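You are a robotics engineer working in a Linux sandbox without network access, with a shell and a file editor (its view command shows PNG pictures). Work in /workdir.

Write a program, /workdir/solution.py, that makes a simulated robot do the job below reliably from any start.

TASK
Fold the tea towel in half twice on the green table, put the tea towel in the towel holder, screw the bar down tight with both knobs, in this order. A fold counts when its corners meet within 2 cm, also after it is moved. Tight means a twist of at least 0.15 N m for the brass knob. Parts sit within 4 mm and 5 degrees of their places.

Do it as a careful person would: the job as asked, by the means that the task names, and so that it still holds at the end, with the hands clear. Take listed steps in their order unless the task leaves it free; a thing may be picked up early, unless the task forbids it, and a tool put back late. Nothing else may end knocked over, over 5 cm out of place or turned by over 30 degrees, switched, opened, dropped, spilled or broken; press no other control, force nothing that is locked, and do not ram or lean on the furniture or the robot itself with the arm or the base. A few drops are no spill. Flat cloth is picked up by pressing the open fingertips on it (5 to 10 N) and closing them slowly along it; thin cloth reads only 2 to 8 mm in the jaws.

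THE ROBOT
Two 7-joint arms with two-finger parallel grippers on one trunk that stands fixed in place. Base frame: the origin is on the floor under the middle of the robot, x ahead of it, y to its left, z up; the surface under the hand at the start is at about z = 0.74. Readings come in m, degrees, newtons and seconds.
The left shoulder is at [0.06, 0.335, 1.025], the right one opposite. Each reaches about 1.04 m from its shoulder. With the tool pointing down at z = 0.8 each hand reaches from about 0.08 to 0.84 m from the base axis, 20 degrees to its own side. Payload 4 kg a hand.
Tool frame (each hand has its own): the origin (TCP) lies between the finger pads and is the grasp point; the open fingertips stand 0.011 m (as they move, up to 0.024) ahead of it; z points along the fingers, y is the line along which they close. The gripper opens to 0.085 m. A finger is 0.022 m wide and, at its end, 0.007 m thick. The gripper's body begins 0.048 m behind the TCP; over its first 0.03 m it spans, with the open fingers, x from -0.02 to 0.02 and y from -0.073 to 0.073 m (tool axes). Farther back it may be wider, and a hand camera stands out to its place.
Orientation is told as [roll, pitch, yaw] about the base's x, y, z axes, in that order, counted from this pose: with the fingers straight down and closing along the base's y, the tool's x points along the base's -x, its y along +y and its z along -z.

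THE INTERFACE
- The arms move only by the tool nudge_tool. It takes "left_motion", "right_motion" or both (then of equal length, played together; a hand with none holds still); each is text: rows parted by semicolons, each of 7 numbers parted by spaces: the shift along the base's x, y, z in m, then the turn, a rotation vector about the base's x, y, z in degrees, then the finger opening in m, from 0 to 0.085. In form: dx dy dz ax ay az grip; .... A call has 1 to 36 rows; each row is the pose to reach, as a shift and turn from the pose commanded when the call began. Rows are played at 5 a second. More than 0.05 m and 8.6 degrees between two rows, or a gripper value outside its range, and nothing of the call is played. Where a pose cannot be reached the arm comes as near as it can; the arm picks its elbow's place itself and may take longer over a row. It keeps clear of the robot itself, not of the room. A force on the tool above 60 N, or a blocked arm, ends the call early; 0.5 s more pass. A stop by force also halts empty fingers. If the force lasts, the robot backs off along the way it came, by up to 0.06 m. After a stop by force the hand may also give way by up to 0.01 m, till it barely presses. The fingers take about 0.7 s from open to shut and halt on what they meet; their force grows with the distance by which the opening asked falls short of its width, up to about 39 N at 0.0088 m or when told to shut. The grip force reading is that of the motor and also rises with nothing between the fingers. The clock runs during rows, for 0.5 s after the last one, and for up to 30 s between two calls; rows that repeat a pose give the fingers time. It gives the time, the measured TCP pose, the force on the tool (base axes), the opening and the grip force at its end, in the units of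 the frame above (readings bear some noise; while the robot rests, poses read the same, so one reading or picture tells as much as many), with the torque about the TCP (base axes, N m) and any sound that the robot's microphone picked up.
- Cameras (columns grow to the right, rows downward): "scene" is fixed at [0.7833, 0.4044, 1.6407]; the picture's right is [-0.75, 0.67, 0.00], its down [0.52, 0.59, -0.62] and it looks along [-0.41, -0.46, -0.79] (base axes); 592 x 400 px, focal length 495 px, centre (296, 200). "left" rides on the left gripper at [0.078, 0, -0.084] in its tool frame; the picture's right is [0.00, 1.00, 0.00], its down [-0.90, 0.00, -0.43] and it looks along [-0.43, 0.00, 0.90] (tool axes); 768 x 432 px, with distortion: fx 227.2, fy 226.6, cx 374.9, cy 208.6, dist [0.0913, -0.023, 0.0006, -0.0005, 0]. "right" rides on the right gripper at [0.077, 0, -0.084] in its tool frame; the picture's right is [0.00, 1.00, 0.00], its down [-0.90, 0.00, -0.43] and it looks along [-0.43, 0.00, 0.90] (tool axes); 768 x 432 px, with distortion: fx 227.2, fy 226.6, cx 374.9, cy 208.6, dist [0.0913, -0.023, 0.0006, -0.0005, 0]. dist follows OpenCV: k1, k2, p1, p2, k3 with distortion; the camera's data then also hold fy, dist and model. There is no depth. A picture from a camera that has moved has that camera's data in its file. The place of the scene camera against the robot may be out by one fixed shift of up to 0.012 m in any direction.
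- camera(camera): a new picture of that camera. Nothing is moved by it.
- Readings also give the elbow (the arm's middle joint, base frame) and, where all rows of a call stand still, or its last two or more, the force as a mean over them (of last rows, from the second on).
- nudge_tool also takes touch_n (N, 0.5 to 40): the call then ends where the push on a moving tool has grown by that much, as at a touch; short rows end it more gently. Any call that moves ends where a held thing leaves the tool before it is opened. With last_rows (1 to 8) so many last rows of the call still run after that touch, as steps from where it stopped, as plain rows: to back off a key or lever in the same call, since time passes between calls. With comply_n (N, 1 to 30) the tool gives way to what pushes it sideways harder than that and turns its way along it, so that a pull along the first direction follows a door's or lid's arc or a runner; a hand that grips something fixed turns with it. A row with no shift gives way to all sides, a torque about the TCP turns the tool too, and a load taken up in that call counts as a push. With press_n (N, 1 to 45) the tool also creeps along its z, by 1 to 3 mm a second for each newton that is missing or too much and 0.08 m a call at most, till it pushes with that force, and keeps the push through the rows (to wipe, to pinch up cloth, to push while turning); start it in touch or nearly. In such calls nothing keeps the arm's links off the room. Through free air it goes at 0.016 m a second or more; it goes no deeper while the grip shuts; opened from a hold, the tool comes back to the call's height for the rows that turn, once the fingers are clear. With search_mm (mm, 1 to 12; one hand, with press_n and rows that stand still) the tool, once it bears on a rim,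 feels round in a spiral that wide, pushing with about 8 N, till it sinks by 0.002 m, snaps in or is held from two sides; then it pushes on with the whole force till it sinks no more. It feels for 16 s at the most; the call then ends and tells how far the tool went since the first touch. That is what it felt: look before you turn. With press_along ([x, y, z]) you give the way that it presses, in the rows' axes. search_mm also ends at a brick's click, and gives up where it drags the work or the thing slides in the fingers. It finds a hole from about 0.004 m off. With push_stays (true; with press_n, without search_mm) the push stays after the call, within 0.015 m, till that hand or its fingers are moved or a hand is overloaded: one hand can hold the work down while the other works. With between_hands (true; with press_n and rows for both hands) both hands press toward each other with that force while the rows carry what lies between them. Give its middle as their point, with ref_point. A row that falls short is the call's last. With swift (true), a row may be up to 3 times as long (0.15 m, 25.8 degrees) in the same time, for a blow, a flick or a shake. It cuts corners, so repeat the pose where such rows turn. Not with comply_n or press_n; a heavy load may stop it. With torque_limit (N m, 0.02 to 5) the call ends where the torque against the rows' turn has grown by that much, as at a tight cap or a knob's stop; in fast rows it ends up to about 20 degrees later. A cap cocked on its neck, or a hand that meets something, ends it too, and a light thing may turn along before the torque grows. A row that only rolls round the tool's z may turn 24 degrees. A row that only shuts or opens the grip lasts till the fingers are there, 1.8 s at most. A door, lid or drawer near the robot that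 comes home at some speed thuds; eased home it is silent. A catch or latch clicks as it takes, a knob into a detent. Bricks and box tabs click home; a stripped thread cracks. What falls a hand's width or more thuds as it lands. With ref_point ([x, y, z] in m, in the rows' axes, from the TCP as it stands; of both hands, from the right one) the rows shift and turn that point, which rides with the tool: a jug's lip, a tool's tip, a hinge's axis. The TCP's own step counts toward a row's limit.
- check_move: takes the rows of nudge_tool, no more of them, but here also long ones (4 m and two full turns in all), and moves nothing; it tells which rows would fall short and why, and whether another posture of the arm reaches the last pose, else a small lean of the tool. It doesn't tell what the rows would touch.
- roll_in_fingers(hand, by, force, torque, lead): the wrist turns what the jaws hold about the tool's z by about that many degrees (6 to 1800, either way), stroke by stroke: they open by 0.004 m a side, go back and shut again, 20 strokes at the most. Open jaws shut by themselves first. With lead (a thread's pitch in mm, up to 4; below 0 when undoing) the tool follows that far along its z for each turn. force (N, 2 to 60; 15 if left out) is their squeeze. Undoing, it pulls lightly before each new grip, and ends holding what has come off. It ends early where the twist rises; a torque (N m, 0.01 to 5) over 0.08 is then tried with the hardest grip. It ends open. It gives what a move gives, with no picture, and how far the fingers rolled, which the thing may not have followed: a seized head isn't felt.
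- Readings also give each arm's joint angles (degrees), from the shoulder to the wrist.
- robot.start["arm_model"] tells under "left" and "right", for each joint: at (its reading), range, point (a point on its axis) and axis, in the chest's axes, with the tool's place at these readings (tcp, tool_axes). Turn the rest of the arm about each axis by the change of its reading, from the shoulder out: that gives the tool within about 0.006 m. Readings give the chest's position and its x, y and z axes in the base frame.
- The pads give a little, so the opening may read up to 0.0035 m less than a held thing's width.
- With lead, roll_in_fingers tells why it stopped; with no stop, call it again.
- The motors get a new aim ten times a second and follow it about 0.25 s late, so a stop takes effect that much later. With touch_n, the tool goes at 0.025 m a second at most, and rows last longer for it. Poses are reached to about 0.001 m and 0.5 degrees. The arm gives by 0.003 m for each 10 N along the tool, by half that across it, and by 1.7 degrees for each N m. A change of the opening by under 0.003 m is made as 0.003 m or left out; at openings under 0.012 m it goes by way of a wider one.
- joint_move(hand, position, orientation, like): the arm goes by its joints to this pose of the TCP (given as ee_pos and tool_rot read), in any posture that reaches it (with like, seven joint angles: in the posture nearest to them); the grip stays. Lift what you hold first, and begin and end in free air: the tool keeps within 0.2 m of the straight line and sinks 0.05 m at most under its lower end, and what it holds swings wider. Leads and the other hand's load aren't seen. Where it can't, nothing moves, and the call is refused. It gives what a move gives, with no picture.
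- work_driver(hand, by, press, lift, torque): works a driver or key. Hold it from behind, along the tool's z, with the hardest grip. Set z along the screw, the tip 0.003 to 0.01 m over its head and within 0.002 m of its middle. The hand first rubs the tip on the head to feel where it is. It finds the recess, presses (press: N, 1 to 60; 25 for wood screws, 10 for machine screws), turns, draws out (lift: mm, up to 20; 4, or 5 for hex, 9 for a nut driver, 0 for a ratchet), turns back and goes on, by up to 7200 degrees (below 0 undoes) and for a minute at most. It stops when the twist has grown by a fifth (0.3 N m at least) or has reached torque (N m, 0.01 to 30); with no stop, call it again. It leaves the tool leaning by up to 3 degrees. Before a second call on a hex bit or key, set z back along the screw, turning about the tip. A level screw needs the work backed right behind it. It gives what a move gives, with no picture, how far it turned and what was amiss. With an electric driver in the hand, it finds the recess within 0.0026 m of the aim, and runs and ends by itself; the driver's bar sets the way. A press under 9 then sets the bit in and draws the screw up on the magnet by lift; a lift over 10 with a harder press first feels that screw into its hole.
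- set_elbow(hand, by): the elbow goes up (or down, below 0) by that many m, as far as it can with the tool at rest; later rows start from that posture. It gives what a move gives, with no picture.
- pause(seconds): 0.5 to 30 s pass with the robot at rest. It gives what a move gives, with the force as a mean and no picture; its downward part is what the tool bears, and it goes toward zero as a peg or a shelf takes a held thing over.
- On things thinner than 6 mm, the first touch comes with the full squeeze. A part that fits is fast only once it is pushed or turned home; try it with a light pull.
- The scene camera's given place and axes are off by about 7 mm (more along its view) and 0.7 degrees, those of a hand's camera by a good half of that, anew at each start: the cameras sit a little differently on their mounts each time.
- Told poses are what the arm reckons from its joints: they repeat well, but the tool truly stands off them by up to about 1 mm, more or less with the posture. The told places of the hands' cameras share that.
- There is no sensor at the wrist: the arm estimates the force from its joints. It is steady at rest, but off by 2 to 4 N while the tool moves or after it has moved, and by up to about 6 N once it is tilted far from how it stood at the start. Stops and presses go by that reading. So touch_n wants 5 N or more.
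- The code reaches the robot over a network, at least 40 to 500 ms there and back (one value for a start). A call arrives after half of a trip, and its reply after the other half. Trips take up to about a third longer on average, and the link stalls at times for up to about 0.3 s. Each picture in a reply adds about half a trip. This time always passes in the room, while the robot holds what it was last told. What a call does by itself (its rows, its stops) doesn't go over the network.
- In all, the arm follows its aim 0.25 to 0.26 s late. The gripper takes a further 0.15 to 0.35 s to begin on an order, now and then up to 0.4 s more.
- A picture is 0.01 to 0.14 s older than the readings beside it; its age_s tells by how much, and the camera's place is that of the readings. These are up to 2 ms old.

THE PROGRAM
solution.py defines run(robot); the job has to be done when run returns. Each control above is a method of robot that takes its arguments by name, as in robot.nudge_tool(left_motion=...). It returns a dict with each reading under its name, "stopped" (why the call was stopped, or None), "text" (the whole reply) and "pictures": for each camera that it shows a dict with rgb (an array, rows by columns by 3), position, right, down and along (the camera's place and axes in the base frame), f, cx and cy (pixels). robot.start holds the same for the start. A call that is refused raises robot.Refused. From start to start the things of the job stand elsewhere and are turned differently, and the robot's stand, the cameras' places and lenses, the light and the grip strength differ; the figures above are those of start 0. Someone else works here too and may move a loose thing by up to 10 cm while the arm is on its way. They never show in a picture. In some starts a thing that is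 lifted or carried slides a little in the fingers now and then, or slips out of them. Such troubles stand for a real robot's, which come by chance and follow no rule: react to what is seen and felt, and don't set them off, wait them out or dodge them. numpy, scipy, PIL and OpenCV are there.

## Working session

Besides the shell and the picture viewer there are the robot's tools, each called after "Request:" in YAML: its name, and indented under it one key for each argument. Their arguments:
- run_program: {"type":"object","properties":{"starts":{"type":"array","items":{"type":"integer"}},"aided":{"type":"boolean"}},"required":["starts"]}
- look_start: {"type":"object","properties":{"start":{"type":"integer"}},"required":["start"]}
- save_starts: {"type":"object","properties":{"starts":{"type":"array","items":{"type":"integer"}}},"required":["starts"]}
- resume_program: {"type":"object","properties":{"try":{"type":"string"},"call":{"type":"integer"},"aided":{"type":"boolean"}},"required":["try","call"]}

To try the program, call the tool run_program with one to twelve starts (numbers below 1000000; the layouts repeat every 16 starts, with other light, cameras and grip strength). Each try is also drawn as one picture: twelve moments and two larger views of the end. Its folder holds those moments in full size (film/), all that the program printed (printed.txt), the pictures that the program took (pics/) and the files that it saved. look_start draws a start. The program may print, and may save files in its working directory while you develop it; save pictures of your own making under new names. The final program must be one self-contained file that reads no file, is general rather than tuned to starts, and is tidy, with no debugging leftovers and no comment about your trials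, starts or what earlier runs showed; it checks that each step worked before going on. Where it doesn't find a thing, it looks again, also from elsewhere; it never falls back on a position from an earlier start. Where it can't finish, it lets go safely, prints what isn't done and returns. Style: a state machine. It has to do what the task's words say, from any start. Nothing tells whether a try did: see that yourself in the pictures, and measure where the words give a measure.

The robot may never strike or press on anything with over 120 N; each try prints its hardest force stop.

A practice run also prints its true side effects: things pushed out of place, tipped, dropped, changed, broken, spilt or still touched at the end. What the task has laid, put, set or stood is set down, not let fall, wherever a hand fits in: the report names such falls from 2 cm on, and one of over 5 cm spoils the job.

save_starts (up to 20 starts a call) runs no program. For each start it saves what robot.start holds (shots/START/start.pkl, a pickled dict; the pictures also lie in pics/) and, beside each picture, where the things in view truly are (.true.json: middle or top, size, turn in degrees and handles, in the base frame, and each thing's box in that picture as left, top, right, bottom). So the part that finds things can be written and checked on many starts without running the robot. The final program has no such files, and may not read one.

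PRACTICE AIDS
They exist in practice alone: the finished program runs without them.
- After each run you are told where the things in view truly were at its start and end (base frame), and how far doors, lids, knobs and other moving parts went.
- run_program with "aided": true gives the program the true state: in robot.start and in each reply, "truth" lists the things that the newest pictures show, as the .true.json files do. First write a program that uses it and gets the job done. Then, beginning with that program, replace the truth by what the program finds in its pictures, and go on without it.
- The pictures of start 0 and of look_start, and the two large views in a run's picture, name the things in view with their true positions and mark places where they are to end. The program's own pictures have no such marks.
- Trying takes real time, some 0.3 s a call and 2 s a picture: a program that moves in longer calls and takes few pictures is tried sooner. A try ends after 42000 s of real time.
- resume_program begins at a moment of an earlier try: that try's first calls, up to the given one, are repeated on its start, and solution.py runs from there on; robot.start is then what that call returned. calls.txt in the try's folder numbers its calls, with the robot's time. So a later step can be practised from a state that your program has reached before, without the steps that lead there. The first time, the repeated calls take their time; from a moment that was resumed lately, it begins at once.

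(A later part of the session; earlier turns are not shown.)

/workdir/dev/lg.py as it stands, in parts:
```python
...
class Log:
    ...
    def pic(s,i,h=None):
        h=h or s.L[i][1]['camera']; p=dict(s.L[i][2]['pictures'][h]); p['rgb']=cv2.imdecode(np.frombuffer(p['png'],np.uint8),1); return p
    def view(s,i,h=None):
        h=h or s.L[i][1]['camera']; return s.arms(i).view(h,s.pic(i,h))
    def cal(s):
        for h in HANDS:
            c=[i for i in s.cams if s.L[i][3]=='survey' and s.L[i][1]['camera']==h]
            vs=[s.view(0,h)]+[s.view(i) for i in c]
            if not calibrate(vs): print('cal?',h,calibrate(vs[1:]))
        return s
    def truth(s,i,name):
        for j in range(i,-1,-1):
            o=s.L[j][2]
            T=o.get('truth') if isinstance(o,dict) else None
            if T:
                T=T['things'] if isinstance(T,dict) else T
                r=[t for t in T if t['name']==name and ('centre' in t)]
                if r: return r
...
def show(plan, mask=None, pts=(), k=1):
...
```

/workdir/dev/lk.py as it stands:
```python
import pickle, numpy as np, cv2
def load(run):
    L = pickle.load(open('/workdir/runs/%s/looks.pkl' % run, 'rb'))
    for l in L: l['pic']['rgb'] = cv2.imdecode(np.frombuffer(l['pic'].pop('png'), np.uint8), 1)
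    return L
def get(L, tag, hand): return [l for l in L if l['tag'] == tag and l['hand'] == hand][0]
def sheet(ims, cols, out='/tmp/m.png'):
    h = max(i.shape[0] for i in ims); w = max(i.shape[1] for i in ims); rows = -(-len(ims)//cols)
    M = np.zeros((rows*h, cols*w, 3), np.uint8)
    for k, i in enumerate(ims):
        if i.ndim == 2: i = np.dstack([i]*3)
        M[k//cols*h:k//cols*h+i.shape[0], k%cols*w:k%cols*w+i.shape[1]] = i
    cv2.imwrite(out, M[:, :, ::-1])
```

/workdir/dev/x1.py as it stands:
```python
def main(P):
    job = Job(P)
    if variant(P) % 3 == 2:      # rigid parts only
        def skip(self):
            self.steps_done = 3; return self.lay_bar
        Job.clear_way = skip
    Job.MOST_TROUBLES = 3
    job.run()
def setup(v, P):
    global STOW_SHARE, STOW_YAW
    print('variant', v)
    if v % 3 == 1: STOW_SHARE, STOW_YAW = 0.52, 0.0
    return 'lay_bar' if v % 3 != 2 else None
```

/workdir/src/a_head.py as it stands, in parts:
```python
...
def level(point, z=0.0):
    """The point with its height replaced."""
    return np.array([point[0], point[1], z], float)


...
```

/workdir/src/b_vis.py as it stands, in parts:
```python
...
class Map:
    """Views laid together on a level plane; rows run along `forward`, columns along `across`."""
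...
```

```bash
cd /workdir; for r in 010 011 012 013 014; do for d in runs/${r}_*; do echo "$(basename $d): $(grep -i 'variant\|shut2\|pinch' $d/printed.txt | head -4 | cut -c1-110 | tr '\n' '|')"; done; done | cut -c1-260 | head -70
```

```text
010_start0: variant 0 3 0.035 16 0.5 F|
010_start1: variant 1 3 0.045 16 0.5 P|
010_start10: variant 10 5 0.05 16 0.5 P|
010_start11: variant 11 12 0.035 40 0.5 F|
010_start12: variant 12 5 0.035 16 0.15 F|
010_start2: variant 2 3 0.06 16 0.5 F|
010_start4: variant 4 5 0.035 16 0.3 P|
010_start5: variant 5 5 0.035 16 0.7 F|
010_start6: variant 6 5 0.035 16 0.5 P|
010_start7: variant 7 8 0.04 30 0.5 F|
010_start8: variant 8 3 0.035 4 0.5 P|
010_start9: variant 9 5 0.04 16 0.5 F|
011_start0: variant 0 (0, 0) 0 (0, 0) 1.0|
011_start2: variant 2 (0, 0.0015) 0 (0.002, 0) 0.8|
011_start4: variant 4 (0.003, 0) 0 (0, 0.004) 1.25|
011_start7: variant 7 (0, 0) 0.8 (0.001, 0.001) 1.0|
012_start0: variant 0 0.03 pat 0.3 8 0.035|
012_start1: variant 1 0.04 pat 0.3 12 0.035|
012_start10: variant 10 0.045 pat2 0.3 10 0.035|
012_start11: variant 11 0.04 pat 0.3 10 0.035|
012_start2: variant 2 0.03 hover 0.35 8 0.035|
012_start3: variant 3 0.04 hover 0.35 5 0.035|
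012_start4: variant 4 0.03 pat2 0.25 14 0.035|
012_start5: variant 5 0.04 pat2 0.3 8 0.04|
012_start6: variant 6 0.03 pat 0.3 8 0.04|
012_start7: variant 7 0.04 hover 0.3 8 0.03|
012_start8: variant 8 0.045 pat 0.35 8 0.04|
012_start9: variant 9 0.045 hover 0.25 10 0.04|
013_start0: variant 0 old 0.3 0.03|
013_start1: variant 1 up 0.3 0.03|
013_start10: variant 10 axis 0.3 0.025|
013_start11: variant 11 level 0.3 0.025|
013_start2: variant 2 axis 0.3 0.03|
013_start3: variant 3 level 0.3 0.03|
013_start4: variant 4 old 0.25 0.03|
013_start5: variant 5 up 0.25 0.03|
013_start6: variant 6 axis 0.25 0.03|
013_start7: variant 7 level 0.25 0.03|
013_start8: variant 8 old 0.3 0.025|
013_start9: variant 9 up 0.3 0.025|
014_start0: variant 0 0.018|   PINCH 0.0028 8 7 0.048 F0 [np.float64(7.4), np.float64(8.8)] F1 [np.float64(5.7), np.float64(4.1)] gaps [4.|   PINCH 0.0038 8 7 0.048 F0 [np.float64(7.6), np.float64(7.2)] F1 [np.float64(6.3), np.float64(4.9)] gaps [6.|   PINCH 0
014_start1: variant 1 0.018|   PINCH 0.0038 8 7 0.048 F0 [np.float64(8.2), np.float64(7.9)] F1 [np.float64(6.4), np.float64(4.6)] gaps [7.|   PINCH 0.0028 15 5 0.048 F0 [np.float64(15.5), np.float64(15.2)] F1 [np.float64(10.1), np.float64(10.9)] gap|   PINCH 0
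014_start10: variant 10 0.028|   PINCH 0.002 10 3 0.048 F0 [np.float64(9.8), np.float64(8.5)] F1 [np.float64(8.3), np.float64(8.8)] gaps [2.|   PINCH 0.005 10 9 0.048 F0 [np.float64(9.6), np.float64(9.8)] F1 [np.float64(11.4), np.float64(3.5)] gaps [6|   PINCH
014_start11: variant 11 0.028|   PINCH 0.005 10 9 0.048 F0 [np.float64(9.4), np.float64(9.9)] F1 [np.float64(8.3), np.float64(9.2)] gaps [3.|   PINCH 0.0028 8 7 0.048 F0 [np.float64(8.3), np.float64(8.4)] F1 [np.float64(6.5), np.float64(4.4)] gaps [4.|   PINCH
014_start2: variant 2 0.018|   PINCH 0.0028 15 5 0.048 F0 [np.float64(15.5), np.float64(15.1)] F1 [np.float64(12.4), np.float64(11.5)] gap|   PINCH 0.0038 15 5 0.048 F0 [np.float64(15.1), np.float64(14.9)] F1 [np.float64(12.0), np.float64(10.3)] gap|   PINCH 0
014_start3: variant 3 0.018|   PINCH 0.0038 15 5 0.048 F0 [np.float64(15.4), np.float64(14.3)] F1 [np.float64(15.3), np.float64(10.6)] gap|   PINCH 0.002 10 3 0.048 F0 [np.float64(10.2), np.float64(9.1)] F1 [np.float64(8.0), np.float64(7.8)] gaps [3|   PINCH 0
014_start4: variant 4 0.018|   PINCH 0.002 10 3 0.048 F0 [np.float64(10.1), np.float64(10.7)] F1 [np.float64(9.2), np.float64(6.4)] gaps [|   PINCH 0.005 10 9 0.048 F0 [np.float64(9.6), np.float64(10.3)] F1 [np.float64(9.6), np.float64(4.6)] gaps [2|   PINCH 0
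014_start5: variant 5 0.018|   PINCH 0.005 10 9 0.048 F0 [np.float64(9.3), np.float64(10.1)] F1 [np.float64(7.9), np.float64(7.3)] gaps [2|   PINCH 0.0028 8 7 0.048 F0 [np.float64(7.4), np.float64(8.4)] F1 [np.float64(5.2), np.float64(5.1)] gaps [6.|   PINCH 0
014_start6: variant 6 0.028|   PINCH 0.0028 8 7 0.048 F0 [np.float64(8.3), np.float64(7.8)] F1 [np.float64(7.6), np.float64(0.7)] gaps [2.|   PINCH 0.0038 8 7 0.048 F0 [np.float64(8.5), np.float64(7.4)] F1 [np.float64(-0.3), np.float64(-1.4)] gaps [|   PINCH 0
014_start7: variant 7 0.028|   PINCH 0.0038 8 7 0.048 F0 [np.float64(8.1), np.float64(7.8)] F1 [np.float64(5.5), np.float64(5.4)] gaps [6.|   PINCH 0.0028 15 5 0.048 F0 [np.float64(14.3), np.float64(15.0)] F1 [np.float64(14.9), np.float64(11.8)] gap|   PINCH 0
014_start8: variant 8 0.028|   PINCH 0.0028 15 5 0.048 F0 [np.float64(14.6), np.float64(15.3)] F1 [np.float64(13.3), np.float64(12.6)] gap|   PINCH 0.0038 15 5 0.048 F0 [np.float64(15.1), np.float64(15.0)] F1 [np.float64(14.4), np.float64(11.4)] gap|   PINCH 0
014_start9: variant 9 0.028|   PINCH 0.0038 15 5 0.048 F0 [np.float64(15.0), np.float64(15.1)] F1 [np.float64(13.6), np.float64(11.2)] gap|   PINCH 0.002 10 3 0.048 F0 [np.float64(10.1), np.float64(11.1)] F1 [np.float64(8.6), np.float64(8.3)] gaps [|   PINCH 0
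```

```bash
cd /workdir; python3 - <<'E'
import re,glob
for s in range(12):
    t=open('runs/014_start%d/printed.txt'%s).read()
    print(s,' '.join('%s/%s/%s:%s'%(round(1000*float(a),1),b,c,g.replace(' ','')) for a,b,c,g in re.findall(r'PINCH (\S+) (\S+) (\S+) 0.048 .*gaps \[(.*,.*)\]',t)))
E
grep -h -i 'FOLD1\| shut\|now' runs/014_start0/printed.txt | head -12 | cut -c1-200
python3 - <<'E'
exec(open('/workdir/dev/lg.py').read())
ims=[]
for r,s in (('019',0),('019',3),('019',9),('017',0),('017',10),('017',4)):
    g=Log('%s_start%d'%(r,s)).cal()
    st=[i for i in g.cams if g.L[i][3]=='fold_twice' and g.L[i][1]['camera']=='left']
    c=np.array(g.truth(st[0],'tea towel')[0]['own_corners'])[0]
    ims.append(show(Map([g.view(st[0])],level(c+[-.03,.03,0],.742),(.05,.05),step=.00025)))
    p=g.pic(st[1])['rgb']; ims.append(p[20:421,180:581])
sheet(ims,4)
E
```

```text
0 2.8/8/7:4.8,8.3 3.8/8/7:6.7,8.0 2.8/15/5:4.0,8.8 3.8/15/5:4.0,8.3 2.0/10/3:6.1,7.2 5.0/10/9:31.7,32.0
1 3.8/8/7:7.6,4.4 2.8/15/5:16.0,2.8 3.8/15/5:5.2,7.6 2.0/10/3:10.4,7.6 5.0/10/9:4.0,8.4 2.8/8/7:6.4,7.2
2 2.8/15/5:8.4,6.8 3.8/15/5:7.6,8.4 2.0/10/3:8.4,8.4 5.0/10/9:8.0,8.0 2.8/8/7:8.0,9.6 3.8/8/7:8.4,8.0
3 3.8/15/5:2.3,2.3 2.0/10/3:3.3,3.3 5.0/10/9:2.3,6.3 2.8/8/7:2.6,6.3 3.8/8/7:2.0,5.9 2.8/15/5:3.6,5.3 3.8/15/5:2.6,13.2 3.8/15/5:7.6,12.9
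4 2.0/10/3:4.4,7.1 5.0/10/9:2.0,8.3 2.8/8/7:6.5,7.1 3.8/8/7:2.4,3.2 2.8/15/5:13.6,13.9 3.8/15/5:6.8,3.2 3.8/15/5:7.1,14.5
5 5.0/10/9:2.0,9.6 2.8/8/7:6.8,3.2 3.8/8/7:8.4,4.0 2.8/15/5:6.0,3.2 3.8/15/5:5.2,7.6 2.0/10/3:3.6,14.0 3.8/15/5:40.4,41.6
6 2.8/8/7:2.4,8.9 3.8/8/7:24.0,24.5 2.8/15/5:6.7,7.9 3.8/15/5:10.3,7.7 2.0/10/3:2.4,2.9 5.0/10/9:40.1,40.3
7 3.8/8/7:6.8,1.9 2.8/15/5:2.5,4.0 3.8/15/5:3.1,4.0 2.0/10/3:2.5,3.1 5.0/10/9:0.0,3.7 2.8/8/7:0.0,0.0 3.8/15/5:1.5,3.7 3.8/15/5:2.5,3.1 3.8/15/5:4.0,3.1
8 2.8/15/5:7.6,6.9 3.8/15/5:6.9,8.3 2.0/10/3:7.6,7.9 5.0/10/9:7.6,7.9 2.8/8/7:6.9,7.9 3.8/8/7:7.6,7.9
9 3.8/15/5:8.1,8.1 2.0/10/3:8.1,8.8 5.0/10/9:8.1,8.3 2.8/8/7:3.6,8.3 3.8/8/7:0.0,0.0 2.8/15/5:0.0,8.8 3.8/15/5:8.1,9.1
10 2.0/10/3:2.0,6.9 5.0/10/9:6.3,6.9 2.8/8/7:5.0,7.9 3.8/8/7:35.6,35.6 2.8/15/5:13.9,6.9 3.8/15/5:3.3,14.5 3.8/15/5:3.3,6.3 3.8/15/5:3.3,7.9 3.8/15/5:3.3,7.6
11 5.0/10/9:3.5,8.0 2.8/8/7:4.0,3.2 3.8/8/7:4.0,4.0 2.8/15/5:2.9,7.7 3.8/15/5:1.9,4.0 2.0/10/3:0.0,3.2 3.8/15/5:0.0,5.6 3.8/15/5:40.3,40.8
[5] shut t=14.1 real=110
   shut corners [[0.799, -0.074, 0.741], [0.798, 0.242, 0.741], [0.389, 0.229, 0.741], [0.391, -0.067, 0.742]] top 0.759 {'centre': [0.584, 0.081, 0.742], 'lies_open': 0.92}
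   FOLD1 corners [[0.626, -0.049, 0.741], [0.633, 0.264, 0.741], [0.635, 0.266, 0.743], [0.632, -0.043, 0.751]] top 0.755 {'centre': [0.527, 0.109, 0.742], 'lies_open': 0.52}
   now corners [[0.626, -0.049, 0.741], [0.633, 0.264, 0.741], [0.635, 0.266, 0.743], [0.632, -0.043, 0.751]] top 0.755 {'centre': [0.527, 0.109, 0.742], 'lies_open': 0.52}
   now corners [[0.626, -0.049, 0.741], [0.633, 0.264, 0.741], [0.635, 0.266, 0.743], [0.632, -0.043, 0.751]] top 0.755 {'centre': [0.527, 0.109, 0.742], 'lies_open': 0.52}
   now corners [[0.626, -0.042, 0.741], [0.631, 0.265, 0.741], [0.633, 0.266, 0.743], [0.629, -0.035, 0.742]] top 0.752 {'centre': [0.527, 0.11, 0.741], 'lies_open': 0.5}
   now corners [[0.625, -0.024, 0.741], [0.632, 0.263, 0.741], [0.635, 0.264, 0.743], [0.623, -0.035, 0.762]] top 0.762 {'centre': [0.527, 0.11, 0.742], 'lies_open': 0.51}
   now corners [[0.627, -0.026, 0.741], [0.631, 0.27, 0.741], [0.633, 0.271, 0.743], [0.628, -0.028, 0.749]] top 0.764 {'centre': [0.528, 0.113, 0.742], 'lies_open': 0.49}
   now corners [[0.633, -0.028, 0.741], [0.633, 0.273, 0.741], [0.635, 0.273, 0.743], [0.631, -0.039, 0.747]] top 0.754 {'centre': [0.53, 0.115, 0.742], 'lies_open': 0.51}
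   now corners [[0.634, -0.027, 0.741], [0.631, 0.277, 0.741], [0.634, 0.275, 0.742], [0.634, -0.033, 0.746]] top 0.753 {'centre': [0.529, 0.118, 0.741], 'lies_open': 0.52}
   NOTE stopped in row 7 (left hand): the held thing left the tool; the commanded pose is now the measured one
   STOP stopped in row 7 (left hand): the held thing left the tool; the commanded pose is now the measured one
```

View /tmp/m.png

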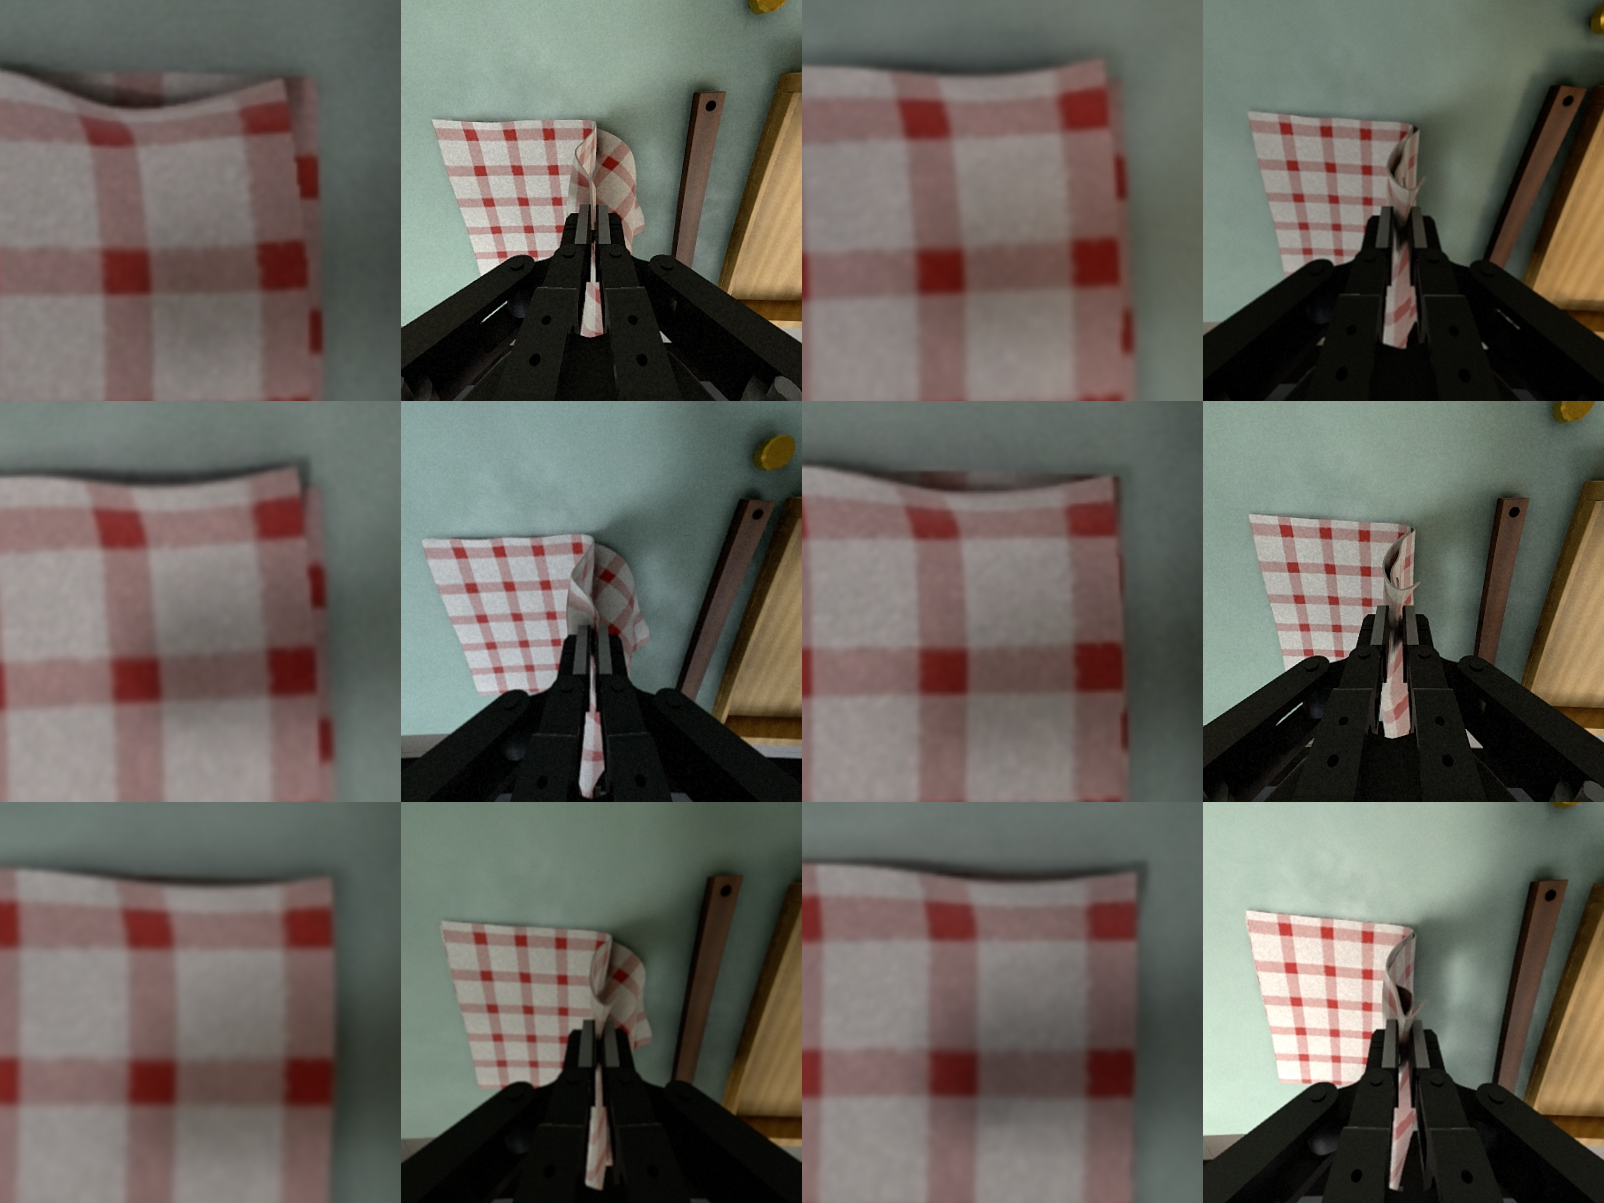

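```bash
cd /workdir; ls; ls dev src; wc -l src/*; cat dev/build.sh; cat src/e_cloth.py
```

```text
__pycache__
dev
pics
runs
shots
solution.py
src
start0
summ.py
dev:
base.py
build.sh
c1.py
c2.py
c3.py
c4.py
crop.py
cs.sh
e1.py
e10.py
e11.py
e12.py
e13.py
e2.py
e3.py
e4.py
e5.py
e6.py
e7.py
e8.py
e9.py
gp.py
ik.py
lg.py
lk.py
mktex.py
mock.py
mock2.py
mont.py
nth.sh
off.py
ph.py
pr.sh
rep.py
see0.py
st.py
t1.py
t2.py
t3.py
t4.py
t5.py
t6.py
tex.npy
wrap.py
x0.py
x1.py

src:
a_head.py
b_vis.py
c_parts.py
d_arms.py
e_cloth.py
f_job.py
   92 src/a_head.py
  315 src/b_vis.py
  126 src/c_parts.py
  175 src/d_arms.py
   86 src/e_cloth.py
  597 src/f_job.py
 1391 total
#!/bin/bash
# build.sh            -> clean program;   build.sh x1.py -> program + wrapper + experiment
cd /workdir
if [ -z "$1" ]; then cat src/[a-f]_*.py > solution.py; else cat src/[a-f]_*.py dev/wrap.py dev/$1 > solution.py; fi
python3 -c "import ast;ast.parse(open('/workdir/solution.py').read())" && wc -l solution.py

# ---------------------------------------------------------------- handling cloth

class Pinch:
    """A way to take cloth at an edge: the inner fingertip pins it, the outer one sweeps the edge up against it."""

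    def __init__(self, thickness, force, most_lean, spare, least_gap):
        self.thickness, self.force, self.most_lean = thickness, force, most_lean
        self.spare, self.least_gap = spare, least_gap

    def pose(self, pin, inward, rot, gap):
        """The pose with the inner fingertip at the pin and the outer one beside the cloth, lower by its thickness."""
        tilt = min(self.most_lean, np.degrees(np.arcsin(min(1, self.thickness / (gap + 0.007)))))
        rot = lean(rot, -inward, tilt)
        outward = -rot[:, 1] * np.sign(rot[:, 1] @ inward)
        return pin + outward * gap / 2 - rot[:, 2] * reach(gap), rot, gap

    def sweep(self, arms, hand, inward, rot, gaps):
        """Poses for these openings that keep the inner fingertip where it is."""
        pos, now = arms.pos(hand), arms.rot(hand)
        start = self.pose(0, inward, rot, gaps[0])
        poses = [self.pose(0, inward, rot, max(gap, 0.006)) for gap in gaps[1:]]
        return [(pos + p - start[0], r @ start[1].T @ now, g) for p, r, g in poses]

    def take(self, arms, edges, depths, inward, rots, base=TABLE):
        """Pinch the cloth, each hand at a depth inside its point of the edge."""
        starts = {hand: self.pose(level(edge + depths[hand] * inward, base + self.thickness), inward, rots[hand],
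                                  depths[hand] + self.spare) for hand, edge in edges.items()}
        arms.move({hand: shifted(pose, 0.025 * UP) for hand, pose in starts.items()}, step=0.03)
        if arms.lower({hand: shifted(pose, 0.003 * UP) for hand, pose in starts.items()}, force=9):
            if any(arms.pos(hand)[2] > pose[0][2] + 0.009 for hand, pose in starts.items()):
                raise Trouble('something lies under the fingers')
        arms.press(edges, self.force)
        gaps = {hand: pose[2] for hand, pose in starts.items()}
        for _ in range(3):
            count = max(2, round(max(gaps.values()) / 0.004))
            paths = {}
            for hand, gap in gaps.items():
                # The jaws answer later than the arm, so their orders run ahead of it.
                steps = np.arange(2 * count + 4)
                sweep = self.sweep(arms, hand, inward, rots[hand], gap * np.maximum(1 - steps / 2 / count, 0))
                orders = gap * np.maximum(1 - (steps[1:] // 2 + 1) / count, 0)
                paths[hand] = [shifted(pose, 0, order) for pose, order in zip(sweep, orders)]
            stopped = arms.play(paths)
            gaps = {hand: arms.gap(hand) for hand in edges}
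            if not stopped:
                break
        if not all(self.least_gap < gap < 0.018 for gap in gaps.values()):
            self.undo(arms, starts, inward, rots)
            raise Trouble('the fingers did not get the cloth')

    def undo(self, arms, starts, inward, rots):
        """Open the way they shut, so that the edge lies down again."""
        paths = {}
        for hand, start in starts.items():
            path = self.sweep(arms, hand, inward, rots[hand], np.linspace(max(arms.gap(hand), 0.008), start[2], 8))
            paths[hand] = [shifted(pose, 0.003 * UP) for pose in path] + [shifted(path[-1], 0.03 * UP)]
        arms.play(paths, step=0.01)


def lay_path(start, end, toward, rot, tilt, count):
    """Bring a held edge forward and down, the wrist leaning ahead more and more."""
    forward = (end - start) @ toward * toward
    return [tip_pose(start + (end - start - forward) * t + forward * (1 - (1 - t) ** 1.25), rot, toward, tilt * t)
            for t in shares(count)]


def slip_off_path(tip, toward, rot, tilt, gap, sweep, rise):
    """Open a little, slide the lower finger out from under the edge and come upright."""
    def height(opening, angle):
        return UP * opening / 2 * np.sin(np.radians(angle))

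    path = [tip_pose(tip + height(g, tilt), rot, toward, tilt, g) for g in (0.012, 0.018, gap, gap)]
    path += [tip_pose(tip + toward * sweep * t + UP * rise * t + height(gap, tilt * (1 - t)),
                      rot, toward, tilt * (1 - t), gap) for t in shares(6)]
    return path + [tip_pose(tip + toward * sweep + UP * z, rot, gap=gap) for z in (0.015, 0.04, 0.07, 0.1)]


def lift_off_path(tip, toward, rot, tilt, gap=0.034):
    """Open with the lower finger at rest, and lift straight up."""
    back = UP * np.sin(np.radians(tilt)) - toward * np.cos(np.radians(tilt))
    path = [tip_pose(tip + back * (g - 0.006) / 2, rot, toward, tilt, g) for g in (0.014, 0.022, gap, gap, gap)]
    opened = tip + back * (gap - 0.006) / 2
    path += [tip_pose(opened + UP * z, rot, toward, tilt, gap) for z in (0.006, 0.012, 0.02, 0.03, 0.045, 0.06)]
    return path + [tip_pose(tip + UP * 0.11, rot, gap=gap)]
```

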